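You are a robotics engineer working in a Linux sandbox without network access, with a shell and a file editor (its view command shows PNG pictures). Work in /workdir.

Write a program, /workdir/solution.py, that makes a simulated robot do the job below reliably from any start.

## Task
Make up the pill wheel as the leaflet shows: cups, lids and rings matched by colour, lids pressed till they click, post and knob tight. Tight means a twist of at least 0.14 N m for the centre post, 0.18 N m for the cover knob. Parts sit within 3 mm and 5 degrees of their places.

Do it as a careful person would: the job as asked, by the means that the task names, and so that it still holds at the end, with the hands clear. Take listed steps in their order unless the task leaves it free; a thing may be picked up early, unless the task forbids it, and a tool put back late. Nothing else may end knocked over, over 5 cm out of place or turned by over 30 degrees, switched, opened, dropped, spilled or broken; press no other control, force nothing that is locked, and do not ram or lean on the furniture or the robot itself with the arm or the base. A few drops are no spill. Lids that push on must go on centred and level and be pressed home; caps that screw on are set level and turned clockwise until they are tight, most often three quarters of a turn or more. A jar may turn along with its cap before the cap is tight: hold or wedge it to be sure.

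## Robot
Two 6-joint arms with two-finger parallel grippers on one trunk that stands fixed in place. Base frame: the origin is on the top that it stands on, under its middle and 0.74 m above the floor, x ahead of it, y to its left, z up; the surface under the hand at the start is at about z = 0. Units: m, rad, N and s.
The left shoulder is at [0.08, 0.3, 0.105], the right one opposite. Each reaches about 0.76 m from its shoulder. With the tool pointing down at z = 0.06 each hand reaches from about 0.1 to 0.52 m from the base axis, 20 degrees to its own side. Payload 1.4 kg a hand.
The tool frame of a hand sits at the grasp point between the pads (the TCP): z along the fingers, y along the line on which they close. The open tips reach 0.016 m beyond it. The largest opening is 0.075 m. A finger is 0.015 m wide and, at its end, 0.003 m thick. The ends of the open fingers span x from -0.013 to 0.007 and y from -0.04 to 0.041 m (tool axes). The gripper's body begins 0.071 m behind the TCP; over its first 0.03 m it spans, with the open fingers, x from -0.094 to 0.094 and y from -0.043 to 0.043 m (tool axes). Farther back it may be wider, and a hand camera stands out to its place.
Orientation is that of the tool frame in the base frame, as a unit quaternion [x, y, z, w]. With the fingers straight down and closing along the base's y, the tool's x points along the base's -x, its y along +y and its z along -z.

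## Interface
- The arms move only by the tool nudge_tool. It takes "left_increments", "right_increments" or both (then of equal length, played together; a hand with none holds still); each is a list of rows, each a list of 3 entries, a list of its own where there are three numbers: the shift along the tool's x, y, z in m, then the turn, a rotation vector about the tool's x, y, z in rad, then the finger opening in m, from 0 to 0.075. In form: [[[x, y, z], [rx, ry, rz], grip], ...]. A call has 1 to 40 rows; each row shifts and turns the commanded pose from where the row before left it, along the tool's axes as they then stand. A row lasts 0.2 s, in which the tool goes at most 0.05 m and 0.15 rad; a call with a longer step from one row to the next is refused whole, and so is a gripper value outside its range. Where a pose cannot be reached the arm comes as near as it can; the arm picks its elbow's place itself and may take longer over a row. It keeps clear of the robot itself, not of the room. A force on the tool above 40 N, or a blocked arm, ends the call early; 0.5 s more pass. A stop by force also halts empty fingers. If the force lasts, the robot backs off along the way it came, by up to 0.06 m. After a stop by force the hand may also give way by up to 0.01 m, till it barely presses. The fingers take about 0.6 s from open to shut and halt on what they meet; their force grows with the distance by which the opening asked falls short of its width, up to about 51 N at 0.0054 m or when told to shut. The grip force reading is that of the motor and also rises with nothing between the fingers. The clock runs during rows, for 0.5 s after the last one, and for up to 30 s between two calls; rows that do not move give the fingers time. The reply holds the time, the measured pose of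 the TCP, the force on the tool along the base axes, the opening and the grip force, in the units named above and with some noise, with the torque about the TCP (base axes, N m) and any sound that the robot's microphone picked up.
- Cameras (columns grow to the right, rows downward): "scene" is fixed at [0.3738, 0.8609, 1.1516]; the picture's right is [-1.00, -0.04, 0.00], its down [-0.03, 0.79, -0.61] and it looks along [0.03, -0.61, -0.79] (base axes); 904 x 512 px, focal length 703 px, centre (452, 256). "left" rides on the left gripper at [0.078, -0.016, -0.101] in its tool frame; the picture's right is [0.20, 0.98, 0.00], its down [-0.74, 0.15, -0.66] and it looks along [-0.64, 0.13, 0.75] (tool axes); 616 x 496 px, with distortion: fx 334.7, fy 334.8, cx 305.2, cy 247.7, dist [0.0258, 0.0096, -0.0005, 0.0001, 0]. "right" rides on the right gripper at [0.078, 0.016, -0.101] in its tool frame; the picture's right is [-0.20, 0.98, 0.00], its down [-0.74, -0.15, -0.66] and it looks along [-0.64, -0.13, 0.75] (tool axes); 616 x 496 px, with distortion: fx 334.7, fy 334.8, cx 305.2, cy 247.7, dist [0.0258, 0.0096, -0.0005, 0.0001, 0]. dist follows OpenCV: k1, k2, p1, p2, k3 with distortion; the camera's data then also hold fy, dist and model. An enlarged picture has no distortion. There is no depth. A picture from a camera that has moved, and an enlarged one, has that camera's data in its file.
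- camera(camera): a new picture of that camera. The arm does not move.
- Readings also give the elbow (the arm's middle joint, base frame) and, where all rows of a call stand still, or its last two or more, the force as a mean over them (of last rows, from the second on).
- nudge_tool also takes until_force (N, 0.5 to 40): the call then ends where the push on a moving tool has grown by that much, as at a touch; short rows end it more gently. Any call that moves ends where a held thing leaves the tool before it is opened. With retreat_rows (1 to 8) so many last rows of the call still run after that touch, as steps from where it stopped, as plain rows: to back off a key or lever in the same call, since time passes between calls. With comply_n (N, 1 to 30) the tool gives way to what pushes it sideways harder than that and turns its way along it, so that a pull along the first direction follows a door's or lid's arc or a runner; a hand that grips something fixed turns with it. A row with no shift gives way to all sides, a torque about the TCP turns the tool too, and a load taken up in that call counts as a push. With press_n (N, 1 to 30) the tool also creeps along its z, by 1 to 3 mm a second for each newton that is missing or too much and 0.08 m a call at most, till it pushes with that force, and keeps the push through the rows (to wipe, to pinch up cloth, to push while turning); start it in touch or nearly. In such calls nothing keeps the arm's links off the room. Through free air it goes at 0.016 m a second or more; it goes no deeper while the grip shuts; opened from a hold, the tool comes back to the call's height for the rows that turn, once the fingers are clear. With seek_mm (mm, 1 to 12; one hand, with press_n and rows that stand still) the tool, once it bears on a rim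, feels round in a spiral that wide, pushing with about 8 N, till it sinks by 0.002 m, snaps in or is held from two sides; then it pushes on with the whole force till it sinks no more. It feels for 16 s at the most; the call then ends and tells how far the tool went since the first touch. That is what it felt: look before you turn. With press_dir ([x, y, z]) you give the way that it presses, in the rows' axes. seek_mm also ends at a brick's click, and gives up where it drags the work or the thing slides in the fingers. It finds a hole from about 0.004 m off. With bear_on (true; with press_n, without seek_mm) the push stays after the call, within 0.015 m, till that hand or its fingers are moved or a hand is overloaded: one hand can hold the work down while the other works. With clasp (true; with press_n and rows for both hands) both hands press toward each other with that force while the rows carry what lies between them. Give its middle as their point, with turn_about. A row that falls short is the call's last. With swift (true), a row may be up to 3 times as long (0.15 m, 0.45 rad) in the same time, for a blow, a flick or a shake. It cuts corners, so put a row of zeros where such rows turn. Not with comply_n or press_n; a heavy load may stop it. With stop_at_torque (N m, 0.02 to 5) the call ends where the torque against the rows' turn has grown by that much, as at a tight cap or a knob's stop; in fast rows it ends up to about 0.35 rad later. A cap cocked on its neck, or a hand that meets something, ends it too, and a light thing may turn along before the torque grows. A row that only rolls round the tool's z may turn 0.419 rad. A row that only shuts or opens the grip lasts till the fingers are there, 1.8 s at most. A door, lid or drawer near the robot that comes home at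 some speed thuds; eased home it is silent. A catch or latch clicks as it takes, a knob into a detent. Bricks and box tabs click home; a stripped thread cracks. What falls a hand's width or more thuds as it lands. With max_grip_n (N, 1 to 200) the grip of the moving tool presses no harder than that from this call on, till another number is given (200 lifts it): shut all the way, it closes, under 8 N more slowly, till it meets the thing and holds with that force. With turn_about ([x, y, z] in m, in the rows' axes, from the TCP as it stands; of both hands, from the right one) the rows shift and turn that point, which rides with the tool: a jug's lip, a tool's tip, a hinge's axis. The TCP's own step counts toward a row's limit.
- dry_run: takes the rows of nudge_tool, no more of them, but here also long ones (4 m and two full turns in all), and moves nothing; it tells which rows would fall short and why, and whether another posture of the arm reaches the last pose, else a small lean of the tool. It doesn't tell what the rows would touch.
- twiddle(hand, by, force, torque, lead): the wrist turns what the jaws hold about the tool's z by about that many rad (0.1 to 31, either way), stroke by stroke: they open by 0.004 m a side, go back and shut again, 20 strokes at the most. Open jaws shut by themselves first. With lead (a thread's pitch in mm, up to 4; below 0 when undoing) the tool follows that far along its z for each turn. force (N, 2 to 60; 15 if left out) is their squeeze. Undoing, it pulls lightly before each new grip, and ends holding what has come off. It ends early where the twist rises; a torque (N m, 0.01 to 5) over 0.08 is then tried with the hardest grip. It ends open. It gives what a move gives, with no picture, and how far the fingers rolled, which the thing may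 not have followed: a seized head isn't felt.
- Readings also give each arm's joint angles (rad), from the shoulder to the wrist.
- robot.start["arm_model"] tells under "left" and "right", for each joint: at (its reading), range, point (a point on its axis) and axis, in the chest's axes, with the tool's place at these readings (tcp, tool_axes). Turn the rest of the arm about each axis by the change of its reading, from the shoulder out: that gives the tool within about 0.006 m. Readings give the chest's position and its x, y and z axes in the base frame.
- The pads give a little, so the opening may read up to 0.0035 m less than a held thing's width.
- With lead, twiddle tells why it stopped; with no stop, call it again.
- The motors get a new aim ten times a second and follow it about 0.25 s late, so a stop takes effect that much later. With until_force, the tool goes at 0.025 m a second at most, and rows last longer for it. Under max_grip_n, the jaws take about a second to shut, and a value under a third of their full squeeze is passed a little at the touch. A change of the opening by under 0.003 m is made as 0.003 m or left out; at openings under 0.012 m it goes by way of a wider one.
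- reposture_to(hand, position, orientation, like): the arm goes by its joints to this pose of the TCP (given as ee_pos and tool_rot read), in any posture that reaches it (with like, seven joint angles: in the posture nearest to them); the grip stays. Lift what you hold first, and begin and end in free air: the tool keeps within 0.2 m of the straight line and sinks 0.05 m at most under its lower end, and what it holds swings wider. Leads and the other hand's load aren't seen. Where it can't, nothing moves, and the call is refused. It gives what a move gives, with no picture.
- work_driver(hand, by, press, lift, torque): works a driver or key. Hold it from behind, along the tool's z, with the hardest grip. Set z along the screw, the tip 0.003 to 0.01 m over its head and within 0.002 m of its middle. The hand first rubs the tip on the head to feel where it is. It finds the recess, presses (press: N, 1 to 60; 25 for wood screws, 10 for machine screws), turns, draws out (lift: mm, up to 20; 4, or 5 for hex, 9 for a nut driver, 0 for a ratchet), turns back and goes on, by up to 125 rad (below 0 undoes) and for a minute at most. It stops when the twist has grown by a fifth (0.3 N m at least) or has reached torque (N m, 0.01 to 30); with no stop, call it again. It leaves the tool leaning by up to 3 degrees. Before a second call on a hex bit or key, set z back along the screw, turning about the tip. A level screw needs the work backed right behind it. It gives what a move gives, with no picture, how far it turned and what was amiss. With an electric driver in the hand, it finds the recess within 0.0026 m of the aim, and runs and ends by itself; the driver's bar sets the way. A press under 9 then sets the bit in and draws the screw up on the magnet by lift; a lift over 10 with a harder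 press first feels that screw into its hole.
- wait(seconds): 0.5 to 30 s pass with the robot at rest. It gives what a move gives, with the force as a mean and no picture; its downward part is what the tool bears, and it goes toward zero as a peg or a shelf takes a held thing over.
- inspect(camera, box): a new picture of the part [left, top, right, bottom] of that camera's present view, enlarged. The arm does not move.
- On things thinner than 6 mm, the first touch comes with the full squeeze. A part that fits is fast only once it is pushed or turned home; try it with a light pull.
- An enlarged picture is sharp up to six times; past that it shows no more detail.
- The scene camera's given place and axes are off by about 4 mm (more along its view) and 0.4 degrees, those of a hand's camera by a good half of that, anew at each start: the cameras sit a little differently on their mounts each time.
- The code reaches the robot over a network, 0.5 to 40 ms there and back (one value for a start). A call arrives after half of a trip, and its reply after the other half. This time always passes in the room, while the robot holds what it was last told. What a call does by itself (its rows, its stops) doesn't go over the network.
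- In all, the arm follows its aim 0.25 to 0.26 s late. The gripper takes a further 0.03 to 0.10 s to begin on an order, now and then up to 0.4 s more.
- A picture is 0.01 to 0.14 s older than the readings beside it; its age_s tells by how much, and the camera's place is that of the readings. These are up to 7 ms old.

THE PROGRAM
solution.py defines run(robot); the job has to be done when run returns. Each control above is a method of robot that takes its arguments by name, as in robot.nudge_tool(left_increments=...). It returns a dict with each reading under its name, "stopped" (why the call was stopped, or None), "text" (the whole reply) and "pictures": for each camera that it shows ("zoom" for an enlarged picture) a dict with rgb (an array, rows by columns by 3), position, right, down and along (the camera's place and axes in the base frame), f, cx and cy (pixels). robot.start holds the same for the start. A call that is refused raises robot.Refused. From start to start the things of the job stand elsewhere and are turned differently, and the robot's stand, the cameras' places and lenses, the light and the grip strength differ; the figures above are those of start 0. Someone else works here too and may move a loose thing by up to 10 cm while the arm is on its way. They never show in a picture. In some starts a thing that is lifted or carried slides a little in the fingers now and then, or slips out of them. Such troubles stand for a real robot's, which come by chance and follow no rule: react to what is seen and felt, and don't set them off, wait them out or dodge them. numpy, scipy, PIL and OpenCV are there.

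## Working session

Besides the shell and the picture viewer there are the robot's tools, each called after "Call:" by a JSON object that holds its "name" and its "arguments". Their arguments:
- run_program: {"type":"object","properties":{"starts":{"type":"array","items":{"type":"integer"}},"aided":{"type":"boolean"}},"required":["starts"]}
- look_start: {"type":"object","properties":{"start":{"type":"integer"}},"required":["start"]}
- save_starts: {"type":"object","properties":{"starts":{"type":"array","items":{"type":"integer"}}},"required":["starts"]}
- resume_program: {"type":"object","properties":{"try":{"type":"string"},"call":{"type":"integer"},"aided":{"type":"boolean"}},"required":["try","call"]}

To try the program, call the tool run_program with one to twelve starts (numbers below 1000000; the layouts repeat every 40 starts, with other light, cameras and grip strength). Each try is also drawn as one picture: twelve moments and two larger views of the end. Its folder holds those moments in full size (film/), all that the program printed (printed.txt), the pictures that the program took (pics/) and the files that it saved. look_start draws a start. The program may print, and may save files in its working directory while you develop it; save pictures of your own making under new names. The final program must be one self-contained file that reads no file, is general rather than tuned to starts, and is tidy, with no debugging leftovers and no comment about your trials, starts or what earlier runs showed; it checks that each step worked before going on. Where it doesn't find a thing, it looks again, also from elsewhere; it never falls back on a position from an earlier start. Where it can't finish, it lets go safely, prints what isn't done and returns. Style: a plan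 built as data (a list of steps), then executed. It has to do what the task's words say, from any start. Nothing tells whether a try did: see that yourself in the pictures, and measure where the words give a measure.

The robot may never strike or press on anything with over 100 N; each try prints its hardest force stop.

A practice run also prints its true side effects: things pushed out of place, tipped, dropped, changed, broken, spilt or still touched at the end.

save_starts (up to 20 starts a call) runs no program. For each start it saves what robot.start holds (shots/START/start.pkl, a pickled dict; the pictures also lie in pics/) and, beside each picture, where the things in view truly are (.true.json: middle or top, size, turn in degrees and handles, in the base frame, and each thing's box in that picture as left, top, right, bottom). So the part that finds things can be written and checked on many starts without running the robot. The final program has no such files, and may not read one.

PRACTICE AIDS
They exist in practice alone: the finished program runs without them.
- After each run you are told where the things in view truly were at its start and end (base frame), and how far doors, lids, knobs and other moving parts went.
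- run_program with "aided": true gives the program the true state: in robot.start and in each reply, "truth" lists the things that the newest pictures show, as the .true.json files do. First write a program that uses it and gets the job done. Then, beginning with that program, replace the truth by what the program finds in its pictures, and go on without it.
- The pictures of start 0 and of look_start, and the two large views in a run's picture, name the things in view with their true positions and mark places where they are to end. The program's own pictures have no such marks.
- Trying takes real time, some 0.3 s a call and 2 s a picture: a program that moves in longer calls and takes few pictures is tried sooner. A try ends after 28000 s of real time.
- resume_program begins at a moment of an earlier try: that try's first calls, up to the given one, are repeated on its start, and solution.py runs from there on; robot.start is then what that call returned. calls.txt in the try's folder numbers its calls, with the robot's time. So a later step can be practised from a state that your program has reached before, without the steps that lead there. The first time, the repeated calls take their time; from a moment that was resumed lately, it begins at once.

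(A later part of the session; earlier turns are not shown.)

```bash
cd /workdir && cat src/f_sight.py src/g_hands.py
```

```text
# ---------------------------------------------------------------- the hands' cameras

def fingertip(side, gap):
    """The last 16 mm of a finger, in the tool's axes."""
    corners = np.array([(6.2, 0.3, 16), (6.2, 3.1, 16), (-4.8, 0.3, 16), (-4.8, 3.1, 16),
                        (6.2, 0.8, 0), (6.2, 6.5, 0), (-20.5, 0.8, 0), (-20.5, 3.6, 0)]) / 1000
    return (corners + [0, gap / 2, 0]) * [1, side, 1]


def wheel_solids(table):
    """The coloured parts of the wheel as far as it is made up. They look pale through the cover."""
    solids = [(colour, rims(RING, ring_place(colour))) for colour in COLOURS]
    solids += [(thing.paint, thing.points + table.seat(thing))
               for thing in table.things if thing.fitted and thing.kind in ("cup", "lid")]
    veiled = table.cover.fitted or any(arm.load is table.cover for arm in table.arms)
    return [("pale " + paint if veiled else paint, points) for paint, points in solids]


def look_alikes(table, view, thing):
    """Outlines of the parts of the wheel that lie under the thing and have its colour."""
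    top = (thing.points + table.seat(thing))[:, 2].max()
    return [silhouette(view, table.wheel, points)[1] for paint, points in wheel_solids(table)
            if paint == thing.paint and points[:, 2].max() < top - 0.001]


def landmarks(table):
    """Loose things of bright colour whose places are known."""
    return [thing for thing in table.standing_things() if thing.kind in ("cup", "lid") and thing.upright and not thing.fitted]


def swivel_to_landmarks(view, table):
    """Turns the camera's pose till the colours in the picture lie on the landmarks."""
    marks = [(thing.paint, thing.middle) for thing in landmarks(table)]
    if table.wheel is not None:
        marks += [(colour, table.wheel @ (ring_place(colour) + UP * DECK)) for colour in COLOURS]
    reach, votes = 60, 0.0
    for paint, place in marks:
        if view.shows(place):
            blurred = cv2.GaussianBlur(view.mask(paint), (0, 0), min(40.0, 0.014 * view.scale(place)))
            padded = cv2.copyMakeBorder(blurred, *[reach] * 4, cv2.BORDER_CONSTANT, value=0)
            votes = votes + cv2.getRectSubPix(padded, (2 * reach + 1,) * 2, tuple(view.project(place) + reach))
    if np.max(votes) > 0:
        down, right = (np.array(np.unravel_index(np.argmax(votes), votes.shape)) - reach) / view.focal[::-1]
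        view.pose = view.pose @ Pose(turn([0.9 * down, -0.9 * right, 0]), np.zeros(3))


def sightings(view, table):
    """Landmarks in the picture: place on the table, place in the camera's axes, and the worth of that distance."""
    swivel_to_landmarks(view, table)
    found = []
    if table.wheel is not None and view.shows(table.wheel.p):
        pose, share = fit(view, wheel_solids(table), table.wheel, 0.012, 0.06)
        if share > 0.5:
            found += [(table.wheel @ spot, pose @ spot, 1.0) for spot in (ring_place(colour) + UP * DECK for colour in COLOURS)]
    for thing in landmarks(table):
        if view.shows(thing.middle, 0.025) and view.scale(thing.middle) > 900:
            guess, score = match(view, thing.paint, thing.points, thing.pose, 0.02)
            pose, share = fit(view, [(thing.paint, thing.points)], guess, 0.006, 1e-4)
            if score > 0.6 and share > 0.7:
                found.append((thing.middle, pose @ thing.points.mean(0), 0.25))
    return [(place, view.pose.inverse() @ seen, worth) for place, seen, worth in found]


def mount_offset(arm, view):
    """Where the open fingertips show in the picture, against where they should."""
    guess = view.pose @ arm.lens(arm.errors).inverse()
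    pose, share = fit(view, [("dark", fingertip(side, arm.opening)) for side in (-1, 1)], guess, 0.004, 1e-4)
    return (guess.inverse() @ pose).p if share > 0.5 else None


def solve_errors(arm, records):
    def misses(errors):
        parts = [errors / ERROR_SPREAD]
        for reading, places, seen, worth in records:
            miss = (arm.true_pose(reading, errors) @ arm.lens(errors)).inverse() @ places - seen
            rays = seen / np.linalg.norm(seen, axis=1, keepdims=True)
            miss -= rays * (miss * rays).sum(1, keepdims=True) * (1 - worth[:, None])
            parts.append(miss.ravel() / 0.0012)
        return np.concatenate(parts)

    solution = least_squares(misses, arm.errors, loss="soft_l1", x_scale=ERROR_SPREAD, max_nfev=25)
    arm.errors = solution.x
    return float(np.median(np.abs(solution.fun[len(ERROR_SPREAD):]))) * 0.0012


def vantage(table, arm, place, pitch, lean, roll, distances=(0.115, 0.15)):
    """A pose from which the hand's camera has the place well in view, or None."""
    room = Room(table, arm)
    swing = bearing(place - arm.root)
    for back, short in itertools.product(distances, (0.0, 0.04, -0.04, 0.08)):
        axes = wrist_axes(swing, pitch, lean, roll) @ FINGERS_DOWN
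        pose = Pose(axes, place - short * heading(swing) - axes @ [-0.015, 0, back])
        if arm.reserve(pose) > 0.05 and room.at(pose, WIDE_OPEN) > 0.035 and passable(table, arm, pose):
            return pose
    return None


def calibrate(table, arm, centre):
    """Looks at the landmarks round the centre from several sides, and finds what the readings are off by."""
    postures = [(0.1, 0, 0), (0.1, 0, -0.8), (0.15, 0, -1.6), (0.15, 0.45, -1.5), (0.65, 0, 0), (0.15, -0.45, 1.5),
                (0.15, 0, 1.6), (0.1, 0, 0.8), (0.35, 0.3, 0.3), (0.35, -0.3, -0.3)]
    records, scatter = [], 1.0
    arm.jaws(WIDE_OPEN)
    offsets = []
    for posture in postures:
        pose = vantage(table, arm, centre, *posture)
        if pose is None:
            continue
        travel(table, arm, pose)
        view = arm.look()
        offset = mount_offset(arm, view)
        if offset is not None:
            offsets.append(arm.mount_shift - offset)
            arm.mount_shift = np.median(offsets, axis=0)
        found = sightings(view, table)
        if found:
            records.append((arm.reading, *(np.array(column) for column in zip(*found))))
            scatter = solve_errors(arm, records)
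    if len(records) < 3 or scatter > 0.002 or not offsets:
        raise Trouble(f"the {arm.side} arm could not be calibrated")
    arm.calibrated = True


def lookouts(table, place, rolls, distances):
    """Arms and poses from which a hand's camera sees the place."""
    for arm in sorted(table.arms, key=lambda arm: span(arm.root, place) - 0.15 * arm.sign):
        for roll in rolls if arm.calibrated else ():
            poses = (vantage(table, arm, place, pitch, 0.0, roll, distances) for pitch in (0.0, 0.3, 0.55, 0.8))
            pose = next((pose for pose in poses if pose is not None), None)
            if pose is not None:
                yield arm, pose


def search(table, found, near):
    """Looks round until found() holds: with the scene camera, then with the hands' cameras from place to place."""
    survey(table, table.scene)
    if found():
        return True
    for arm in table.arms:
        park(table, arm)
    survey(table, table.scene)
    places = [np.array([x, y, 0.0]) for x in (0.08, 0.23, 0.42, 0.62) for y in (-0.3, -0.08, 0.13, 0.34, 0.55)]
    for place in [near * [1, 1, 0]] + sorted(places, key=lambda place: span(place, near)):
        for arm, pose in itertools.islice(lookouts(table, place, (0.0, 0.8, -0.8), (0.16, 0.2, 0.25)), 2):
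            if found():
                return True
            travel(table, arm, pose)
            survey(table, arm)
    return found()


def examine_post(table):
    """Looks at the post from near by until it is plain whether it stands, or which way it lies."""
    post = table.post
    for arm, pose in lookouts(table, post.middle, (0.0, 0.8, -0.8), (0.11, 0.15)):
        travel(table, arm, pose)
        found = readings(arm.look(post.middle, 0.055), post, post.middle * [1, 1, 0])
        score, best = found[0]
        if score > 0.5 and all(score - other > 0.08 for other, rival in found if rival.R[:, 2] @ best.R[:, 2] < 0.5):
            post.pose = best
            return
        if score < 0.3:
            break
    table.lose(post)
    raise Trouble("the post is not where it was")


def track_wheel(table, arm):
    """Finds the wheel anew in the hand's picture, near where it was; tells whether that worked."""
    view = arm.look()
    hidden = [] if arm.load is None else [silhouette(view, arm.pose @ arm.hold, arm.load.points)[1]]
    level = standing(table.wheel.p, bearing(table.wheel.R[:, 0]))
    pose, share = fit(view, wheel_solids(table), level, 0.008, np.array([0.008, 0.008, 0.08]), hidden)
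    if share > 0.35:
        table.move_wheel(pose)
    return share > 0.35


def refind_wheel(table, arm):
    """Finds the wheel after it has been moved."""
    if not any(find_wheel(table, eye, eye.look()) for eye in (arm, table.scene)):
        table.lose_wheel()
        raise Trouble("the wheel is not where it was")


# ---------------------------------------------------------------- taking and setting down

TIP_HEIGHTS = {"cup": 0.013, "lid": 0.003, "knob": 0.0035, "post": 0.022, "cover": 0.0455}  # over the thing's underside
SQUEEZE = {"cup": 14, "lid": 16, "knob": 22, "post": 25, "cover": 30}
PAD = np.array([0.001, 0.0, 0.010])
FINGER_ENDS = np.array([[0.007, 0.0, 0.016], [-0.005, 0.0, 0.016]])
SIGHT_LINE = np.array([-0.66, 0.0, 1.0])  # along which the hand's camera sees a held thing
LEEWAY = 0.007  # between each finger and the thing, on the way down
HOVER = 0.045
ROOMY = 0.014
YAWS = np.radians(np.arange(0, 360, 10))
PITCHES = (0.0, -0.25, 0.15, 0.3, 0.45, 0.6, 0.7, *np.arange(0.8, 1.3, 0.03))


def grasp_pose(thing, pose, yaw, pitch, higher=0.0):
    """The tool's pose for pinching the thing across its axis; higher up and nearer the tips where reach is short."""
    axes = facing(yaw, pitch)
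    if pose.tilt < 0.4:
        pinch, tips = pose.p, pose.p[2] + TIP_HEIGHTS[thing.kind] + higher
    else:
        pinch = pose @ (UP * 0.7 * BULK[thing.kind][0][2])
        tips = pinch[2] - 0.008
    place = pinch - axes @ PAD - 0.5 * higher * heading(yaw)
    return Pose(axes, np.array([place[0], place[1], tips - (FINGER_ENDS @ axes[2]).min()]))


def merit(arm, room, pose, gap, least_reserve=0.02):
    """How good a pose is to work at; None if it won't do."""
    reserve = arm.reserve(pose)
    if reserve < least_reserve:
        return None
    space = min(room.at(pose, gap), room.at(arm.nearest(above(pose, 0.025), 0.02), gap) - 0.002)
    if space < 0.003:
        return None
    return min(space, ROOMY) / ROOMY + 0.6 * min(reserve / 0.15, 1) - 0.02 * abs(arm.joints(pose)[5])


def grasps(table, arm, thing, pose, pitches, least_reserve=0.02):
    """The ways for this arm to take the thing, best first: merit and (yaw, pitch, higher)."""
    room = Room(table, arm, thing, pose)
    along = bearing(pose.R[:, 2])
    yaws = YAWS + bearing(pose.p - arm.root) if pose.tilt < 0.4 else (along, along + np.pi)
    found = []
    for yaw, pitch in itertools.product(yaws, pitches):
        for higher in (0.0, 0.004, 0.007, 0.009) if thing.kind in ("cup", "cover") and pitch > 0.7 else (0.0,):
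            tool = grasp_pose(thing, pose, yaw, pitch, higher)
            worth = merit(arm, room, tool, thing.width + 2 * LEEWAY, least_reserve)
            if worth is not None:
                worth -= sum(max(0.0, 0.6 - np.linalg.norm(turn_vector(axes.T @ tool.R))) for by, axes in thing.tried if by is arm)
                found.append((worth - 0.5 * abs(pitch) - 20 * higher, (yaw, pitch, higher)))
    return sorted(found, reverse=True)


def lower_onto(arm, thing, goal):
    """Lines the open fingers up well over the thing and brings them down round it, in corrected steps."""
    top = max(pillar[3] for pillar in thing.pillars(thing.pose)[:1 if thing.upright else None])
    clear = top + 0.012 - (goal @ FINGER_ENDS)[:, 2].min()
    for height in np.linspace(clear, 0.0, int(clear / 0.009) + 2)[:-1]:
        step = arm.nearest(above(goal, height), 0.02)
        arm.settle(step, 0.002 if height == clear else 0.003, tries=3)
        if abs((arm.pose.inverse() @ step).p[1]) > (arm.gap - thing.width) / 2 - 0.002:
            raise Trouble(f"the hand does not line up with the {thing}")
    arm.settle(goal, 0.0012)
    if np.linalg.norm(arm.pose.p - goal.p) > 0.005:
        raise Trouble(f"the hand does not get down to the {thing}")


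def seen_in_hand(arm):
    """The load's pose in the tool's axes as the camera has it, or None. It can only slide and rock between the pads."""
    thing = arm.load
    view = arm.look(arm.pose @ (arm.hold @ thing.points.mean(0)), 0.038)
    view.pose = arm.lens(arm.errors)
    pose, share = locate(view, thing, arm.hold, np.array([0.003, 0.0005, 0.005]), np.array([0.005, 0.08, 0.005]))
    return pose if share > 0.5 else None


def check_hold(arm):
    """Notes how the load has slid since it was taken; tells whether it still sits well enough."""
    if not arm.grips(arm.load):
        raise Trouble(f"the {arm.load} has slipped out")
    before, now = arm.hold_as_seen, seen_in_hand(arm)
    if before is None or now is None:
        return True
    slid = now @ before.inverse()
    shift, rocked = np.linalg.norm(slid @ arm.hold.p - arm.hold.p), np.linalg.norm(turn_vector(slid.R))
    if shift > 0.0012 or rocked > 0.03:
        arm.hold, arm.hold_as_seen = slid @ arm.hold, now
    return shift < 0.004 and rocked < 0.1


def take(table, arm, thing, way):
    """Takes the thing and lifts it a little."""
    goal, room = grasp_pose(thing, thing.pose, *way), Room(table, arm, thing, thing.pose)
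    arm.gap = thing.width + 2 * LEEWAY
    if room.at(goal, arm.gap + LEEWAY) > min(ROOMY, room.at(goal, arm.gap) - 0.001):
        arm.gap += LEEWAY
    thing.tried += ((arm, goal.R),)
    travel(table, arm, above(goal, HOVER))
    view = arm.look(thing.middle, 0.045)
    pose, share = pinpoint(view, thing, thing.pose, look_alikes(table, view, thing) if table.on_wheel(thing.middle) else ())
    if share < thing.least_share:
        table.lose(thing)
        raise Trouble(f"the {thing} is not where it was")
    thing.pose, goal = pose, grasp_pose(thing, pose, *way)
    if min(arm.reserve(goal), Room(table, arm, thing, pose, floor=-0.005).at(goal, arm.gap)) < 0.0:
        raise Trouble(f"the {thing} has to be taken another way")
    lower_onto(arm, thing, goal)
    arm.jaws(0, max_grip_n=SQUEEZE[thing.kind])
    if not arm.grips(thing):
        table.lose(thing)
        raise Trouble(f"the fingers missed the {thing}")
    hold, middle = arm.pose.inverse() @ thing.pose, thing.points.mean(0)
    arm.load, arm.hold, thing.tried = thing, hold.shifted([0, -(hold @ middle)[1], 0]), ()
    arm.hold_as_seen = seen_in_hand(arm)
    if arm.hold_as_seen is not None:
        miss = (arm.hold_as_seen @ middle - arm.hold @ middle) * [1, 0, 1]
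        arm.hold = arm.hold.shifted(miss - 0.35 * miss[2] * SIGHT_LINE)
    arm.rise(0.02)


def let_go(arm, leeway):
    thing, arm.load = arm.load, None
    thing.pose = arm.pose @ arm.hold
    arm.jaws(thing.width + 2 * leeway)


def free_spots(table, thing, near):
    """Places among the known things that have room for this one, best first."""
    grid = np.array(list(itertools.product(np.arange(0.08, 0.56, 0.02), np.arange(-0.16, 0.7, 0.02))))
    edges = ConvexHull(table.ground).equations
    pillars = table.pillars(without=thing)
    space = (np.linalg.norm(grid[:, None] - pillars[:, :2], axis=2) - pillars[:, 2]).min(1) - thing.radius
    reach = np.linalg.norm(grid - table.left.root[:2], axis=1)
    elbow_room = np.min([np.linalg.norm(grid - place[:2], axis=1) for place in (table.left.root, table.right.root, MAST[0])], axis=0)
    usable = ((grid @ edges[:, :2].T + edges[:, 2]).max(1) < 0) & (space > 0.015) & (elbow_room > 0.16) & (reach < 0.46)
    worth = 12 * np.minimum(space, 0.045) - np.linalg.norm(grid - near[:2], axis=1) - 2 * np.maximum(reach - 0.42, 0)
    return [np.append(grid[index], 0.0) for index in np.argsort(-worth) if usable[index]]


def raising_grasps(table, arm, thing, pose, least_reserve=0.02):
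    """The ways to take a lying thing that let the hand stand it up."""
    ways = grasps(table, arm, thing, pose, (0.83, 0.78, 0.88, -0.6), least_reserve)
    return [(worth, way) for worth, way in ways if facing(*way[:2])[:, 2] @ pose.R[:, 2] < 0]


def handy_grasps(table, thing, pose, least):
    """The ways in which the left hand can go on with the thing from this pose with ease."""
    left = table.left
    ways = grasps(table, left, thing, pose, (0.0,), 0.12) if pose.tilt < 0.4 else raising_grasps(table, left, thing, pose, 0.08)
    return [way for worth, way in ways if worth + 0.5 * abs(way[1]) > least]


def parking(table, arm, attitude):
    """Where to set the load down, in that attitude, so that the left hand can go on with it; else where it came from."""
    thing, room = arm.load, Room(table, arm, arm.load, floor=-0.02)
    for least, spot in itertools.product((1.4, 1.0), free_spots(table, thing, thing.pose.p)):
        options = []
        for yaw in YAWS[::2]:
            pose = standing(spot, yaw) @ attitude
            worth = merit(arm, room, pose @ arm.hold.inverse(), thing.width + 2 * LEEWAY, 0.06)
            if worth is not None and worth > least:
                options.append((worth, yaw))
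        for _, yaw in sorted(options, reverse=True)[:1 if attitude.tilt < 0.4 else None]:
            pose = standing(spot, yaw) @ attitude
            if handy_grasps(table, thing, pose, least) and passable(table, arm, pose @ arm.hold.inverse(), 0.025):
                return pose
    return thing.pose


def set_down(table, arm, attitude):
    thing, place = arm.load, parking(table, arm, attitude)
    goal = place @ arm.hold.inverse()
    travel(table, arm, above(goal, 0.025))
    if not arm.grips(thing):
        raise Trouble(f"the {thing} has slipped out")
    arm.settle(arm.nearest(above(goal, 0.012), 0.02), 0.002)
    arm.press(2, 0.022)
    let_go(arm, LEEWAY)
    thing.pose = Pose(place.R, np.append(thing.pose.p[:2], place.p[2]))
    arm.rise(HOVER)


def moves(table, thing):
    """Which arm may take the thing and how, best first, and the attitude to set it down in; None if it can go on the wheel."""
    def ranked(ways_of):
        found = [(worth, way, arm) for arm in table.arms if arm.calibrated for worth, way in ways_of(arm)]
        return [(arm, way) for _, way, arm in sorted(found, key=lambda option: -option[0])]

    upright = standing([0.0, 0.0, 0.0])
    level = thing.upright and not table.on_wheel(thing.middle)
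    if level:
        yield from ((table.left, way, None) for way in handy_grasps(table, thing, thing.pose, 0.95))
    if not thing.upright:
        yield from ((arm, way, upright) for arm, way in ranked(lambda arm: raising_grasps(table, arm, thing, thing.pose)))
    for arm, way in ranked(lambda arm: grasps(table, arm, thing, thing.pose, PITCHES)):
        ready = level and arm is table.left and way[1] == 0.0
        yield arm, way, None if ready else upright if thing.upright else lying(thing, (0.0, 0.0), 0.0)


def next_move(table, thing):
    """The best of the moves that the robot's own body allows."""
    barred = []
    for arm, way, attitude in moves(table, thing):
        goal = grasp_pose(thing, thing.pose, *way)
        if all(by is not arm or np.linalg.norm(turn_vector(axes.T @ goal.R)) > 0.2 for by, axes in barred):
            if passable(table, arm, goal, HOVER):
                return arm, way, attitude
            barred.append((arm, goal.R))
    raise Trouble(f"no hand can take the {thing}")


def bring(table, thing):
    """Gets the thing into the left hand, upright and held from straight above."""
    survey(table, table.scene)
    for _ in range(4):
        if thing is table.post:
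            examine_post(table)
        arm, way, attitude = next_move(table, thing)
        take(table, arm, thing, way)
        if attitude is None:
            return
        set_down(table, arm, attitude)
    raise Trouble(f"the {thing} could not be brought within reach")
```

```bash
cd /workdir && cat src/h_fit.py src/i_plan.py
```

```text
# ---------------------------------------------------------------- fitting

# Heights over the seat: where a part is lined up, where it is held up if it misses its place, and where it
# comes to rest before it is turned or pressed home.
LINE_UP = {"post": 0.05, "cup": 0.05, "lid": 0.05, "cover": 0.082, "knob": 0.04}
ENTRY = {"post": 0.011, "cup": 0.009, "lid": 0.0065, "cover": 0.026, "knob": 0.0085}
REST = {"post": 0.005, "cup": 0.0, "lid": 0.0015, "cover": 0.0, "knob": 0.0052}
FEELERS = np.array([(0.6, 0), (1.8, 0), (-0.6, 0), (0.6, 1.2), (0.6, -1.2), (0.6, 0), (3, 0), (-1.8, 0)]) / 1000
BESIDE_THE_BORE = (0.0, 0.0045)
TIGHT = {"post": 0.14, "knob": 0.18}
RELEASE = 0.004
PRESS_LEAN = 0.23  # puts the wrist over the fingertips, so that it does not give way sideways
STROKE_START, STROKE = 1.9, 3.8
STROKE_BEND = 0.06  # rad for a metre of reach


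def best_yaw(table, arm, thing, pose_at, gap, drop):
    """The turn about the upright that leaves the hand most room and its joints most play."""
    room = Room(table, arm, thing)
    poses = [(pose_at(yaw), yaw) for yaw in YAWS]
    options = [(100 * min(room.at(pose, gap), 0.008) + 2 * min(arm.reserve(pose), 0.15) - 0.02 * abs(arm.joints(pose)[5]), yaw)
               for pose, yaw in poses if arm.reserve(pose) > 0.02 and room.at(pose, gap) > 0]
    for _, yaw in sorted(options, reverse=True):
        if passable(table, arm, pose_at(yaw), drop):
            return yaw
    raise Trouble(f"the hand cannot reach the place for the {thing}")


def height_on_axis(table, thing):
    """How far over its seat the left hand's camera sees a part; None if it doesn't see it centred there."""
    arm = table.left
    swivel = turn(UP * np.copysign(0.7, -arm.joints(arm.pose)[5]))
    for attempt in range(3):
        if attempt:
            travel(table, arm, Pose(swivel @ arm.pose.R, arm.pose.p))
        if track_wheel(table, arm):
            seat = standing(table.wheel @ table.seat(thing))
            view = arm.look(seat @ thing.points.mean(0), 0.04)
            pose, share = locate(view, thing, seat, np.array([0.0006, 0.0006, 0.006]), hidden_by=look_alikes(table, view, thing))
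            if share > thing.least_share and span(pose.p, seat.p) < 0.0025:
                return pose.p[2] - seat.p[2]
    return None


def sits(table, thing):
    height = height_on_axis(table, thing)
    return height is not None and height < REST[thing.kind] + 0.003


def over_seat(table, height, yaw, aside=(0.0, 0.0)):
    """The left tool's pose that holds its load that high over the seat, and aside along the tool's x and y."""
    arm = table.left
    pose = standing(table.wheel @ (table.seat(arm.load) + UP * height), yaw) @ arm.hold.inverse()
    return pose.shifted(pose.R[:, :2] @ aside)


def line_up(table, thing):
    """Carries the part over its seat; returns its turn there."""
    arm = table.left
    for _ in range(3):
        yaw = best_yaw(table, arm, thing, lambda yaw: over_seat(table, REST[thing.kind], yaw), thing.width + 2 * RELEASE,
                       LINE_UP[thing.kind])
        travel(table, arm, over_seat(table, LINE_UP[thing.kind], yaw))
        if not check_hold(arm):
            raise Trouble(f"the {thing} has slid in the fingers")
        if track_wheel(table, arm):
            return yaw
        refind_wheel(table, arm)
    raise Trouble("the wheel is not in sight")


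def touch(table, yaw, aside):
    """Lowers the load till it bears; returns its height over the seat there, as the camera has it."""
    arm, entry = table.left, ENTRY[table.left.load.kind]
    arm.settle(over_seat(table, entry + 0.008, yaw, aside), 0.0012, tries=3)
    if not track_wheel(table, arm):
        raise Trouble("the wheel is not where it was")
    arm.settle(over_seat(table, entry + 0.003, yaw, aside), 0.0006, tries=6)
    arm.press(3, entry + 0.004)
    track_wheel(table, arm)
    return (arm.pose @ arm.hold).p[2] - (table.wheel @ table.seat(arm.load))[2]


def set_on(table, thing):
    """Lowers the part onto its seat, a little to one side or another, until it is seen to sink in."""
    arm, entry, rest = table.left, ENTRY[thing.kind], REST[thing.kind]
    yaw = line_up(table, thing)
    if thing.kind in TIGHT:
        # These sink in by little, so a touch on top of the stud first gauges how they sit in the fingers.
        lower = touch(table, yaw, BESIDE_THE_BORE) - entry
        arm.hold = arm.hold.shifted(lower * UP + np.clip(lower, -0.002, 0.002) * (SIGHT_LINE - UP))
        arm.rise(0.012)
    for attempt, aside in enumerate(FEELERS):
        if touch(table, yaw, aside) < rest + (0.42 + 0.025 * attempt) * (entry - rest) or arm.clicked:
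            return
        arm.rise(0.012)
        if not check_hold(arm):
            break
    raise Trouble(f"the {thing} does not go into its place")


def place(table, thing):
    """Puts a part on its seat and checks that it sits there."""
    if thing.fitted:
        return
    arm = table.left
    bring(table, thing)
    arm.clicked = False
    set_on(table, thing)
    let_go(arm, RELEASE)
    thing.fitted = True
    table.move_wheel(table.wheel)
    arm.rise(0.03)
    if not arm.clicked and not sits(table, thing):
        thing.fitted = False
        raise Trouble(f"the {thing} does not sit in its place")


def press_home(table, lid):
    """Presses the lid's middle with the shut fingertips until it clicks; one that doesn't is set on anew."""
    arm = table.left

    def over_lid(height, yaw):
        axes = facing(yaw, PRESS_LEAN)
        return Pose(axes, table.wheel @ (table.seat(lid) + UP * (BULK["lid"][0][2] + height)) - axes @ FINGER_ENDS[0])

    place(table, lid)
    arm.jaws(0, max_grip_n=10)
    yaw = best_yaw(table, arm, lid, lambda yaw: over_lid(0.0, yaw), 0.0, 0.02)
    travel(table, arm, over_lid(0.02, yaw))
    if not track_wheel(table, arm):
        refind_wheel(table, arm)
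        raise Trouble("the wheel has been moved")
    arm.settle(over_lid(0.007, yaw), 0.001)
    for force in (16, 23, 30):
        arm.press(force)
        if arm.clicked:
            break
    arm.rise(0.035)
    if not arm.clicked:
        lid.fitted = False
        raise Trouble(f"the {lid} has not clicked")
    arm.jaws(lid.width + 2 * LEEWAY)
    if not sits(table, lid):
        raise Trouble(f"the {lid.paint} cup has tipped under the push")


def screw_tight(table, thing):
    """Turns the part clockwise, stroke by stroke, until two strokes in a row end at the twist that is needed."""
    arm = table.left

    def on_axis(yaw):
        return grasp_pose(thing, standing(table.wheel @ (table.seat(thing) + UP * 0.0025)), yaw, 0.0)

    def arc(by):
        """Clockwise round the wheel's axis."""
        return [on_axis(yaw) for yaw in bearing(-arm.pose.R[:, 0]) - np.linspace(0, by, int(abs(by) / 0.12) + 2)[1:]]

    def stroke():
        """The push that holds the wheel still bends the arm up, so the hand leans against that."""
        lean = turn(np.cross(UP, table.wheel.p - arm.root) * STROKE_BEND)
        return [Pose(lean @ pose.R, np.append(pose.p[:2], arm.pose.p[2])) for pose in arc(STROKE)]

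    stops = 0
    for _ in range(16):
        arm.follow(arc(arm.joints(arm.pose)[5] - STROKE_START))
        if not track_wheel(table, arm):
            raise Trouble("the wheel is not where it was")
        arm.settle(arc(0.0)[-1], 0.001, tries=3)
        arm.jaws(0, max_grip_n=45)
        if not arm.grips(thing):
            raise Trouble(f"the fingers missed the {thing}")
        stopped = arm.follow(stroke(), press_n=9, stop_at_torque=TIGHT[thing.kind] + 0.08)
        arm.press(1, 0.0)
        arm.jaws(thing.width + 2 * LEEWAY)
        stops = stops + 1 if stopped else 0
        if stops == 2:
            break
    arm.rise(0.03)
    if stops < 2 or (height_on_axis(table, thing) or 0.0) > 0.0025:
        raise Trouble(f"the {thing} is not tight")


# ---------------------------------------------------------------- the plan

def look_round(table, _):
    """Draws the arms in, away from the wall, swings them out of the picture, and finds what stands on the table."""
    find_leaflet(table, table.scene.look())
    for arm in table.arms:
        swing, _, *posture = to_polar(arm.root, arm.pose)
        arm.move(from_polar(arm.root, [swing, TUCKED, *posture]), 0.03)
        go(table, arm, from_polar(arm.root, [1.6 * arm.sign, TUCKED, 0.13, 0, 0, 0]))
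    find_leaflet(table, table.scene.look())
    for arm in table.arms:
        park(table, arm)
    survey(table, table.scene)


def calibrate_arm(table, arm):
    survey(table, table.scene)
    near = sorted((thing.middle for thing in landmarks(table)), key=lambda place: span(place, arm.root))[:6]
    if arm is table.left and table.wheel is not None:
        near = [table.wheel.p]
    if not near:
        raise Trouble(f"the {arm.side} arm has nothing to be calibrated on")
    calibrate(table, arm, np.median(near, axis=0))


def find_all(table, _):
    if not search(table, lambda: table.wheel is not None and not table.missing(), table.last_seen):
        raise Trouble("not found: " + ", ".join(map(str, table.missing() or ["the wheel"])))


def free_hand(table, arm):
    """Sets down what the hand still holds, opens it and lifts it."""
    thing = arm.load
    if thing is not None:
        arm.jaws(0)
        if arm.grips(thing):
            arm.rise(0.02)
            set_down(table, arm, standing([0.0, 0.0, 0.0]) if (arm.pose @ arm.hold).tilt < 0.8 else lying(thing, (0.0, 0.0), 0.0))
        else:
            thing.pose, arm.load = arm.pose @ arm.hold, None
            table.lose(thing)
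    if arm.opening < 0.04:
        arm.jaws(arm.opening + 2 * RELEASE)
    if arm.pose.p[2] < 0.11:
        arm.rise(0.11 - arm.pose.p[2])


def withdraw(table, arm):
    free_hand(table, arm)
    park(table, arm)


def recover(table):
    """After a mishap: frees the hands, and finds what has gone astray."""
    for arm in table.arms:
        free_hand(table, arm)
    if table.left.calibrated and (table.wheel is None or table.missing()):
        find_all(table, None)


def carry_out(table, plan):
    """Runs the steps in order, each up to five times; returns those that are not done."""
    for index, (action, subject, aim) in enumerate(plan):
        for attempt in range(5):
            try:
                if attempt and action is not withdraw:
                    recover(table)
                action(table, subject)
                break
            except (Trouble, table.robot.Refused) as trouble:
                print(f"{aim}: {trouble}")
        else:
            return plan[index:]
    return []


def preparation(table):
    return [(look_round, None, "look round"),
            (calibrate_arm, table.left, "calibrate the left arm"),
            (calibrate_arm, table.right, "calibrate the right arm"),
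            (find_all, None, "find the parts")]


def assembly(table):
    """The leaflet's steps. Near parts go first, which clears the way to the far ones."""
    def nearest_first(things):
        return sorted(things.values(), key=lambda thing: span(thing.pose.p, table.left.root))

    plan = [(place, table.post, "set the post on"), (screw_tight, table.post, "screw the post tight")]
    plan += [(place, cup, f"put the {cup} in its ring") for cup in nearest_first(table.cups)]
    for lid in nearest_first(table.lids):
        plan += [(place, lid, f"set the {lid} on"), (press_home, lid, f"press the {lid} home")]
    return plan + [(place, table.cover, "put the cover on"), (place, table.knob, "set the knob on"),
                   (screw_tight, table.knob, "screw the knob tight")]


def run(robot):
    table = Table(robot)
    undone = carry_out(table, preparation(table)) or carry_out(table, assembly(table))
    for arm in table.arms:
        undone += carry_out(table, [(withdraw, arm, f"take the {arm.side} hand away")])
    print("Not done: " + ", ".join(aim for _, _, aim in undone) if undone else "The pill wheel is made up.")
```

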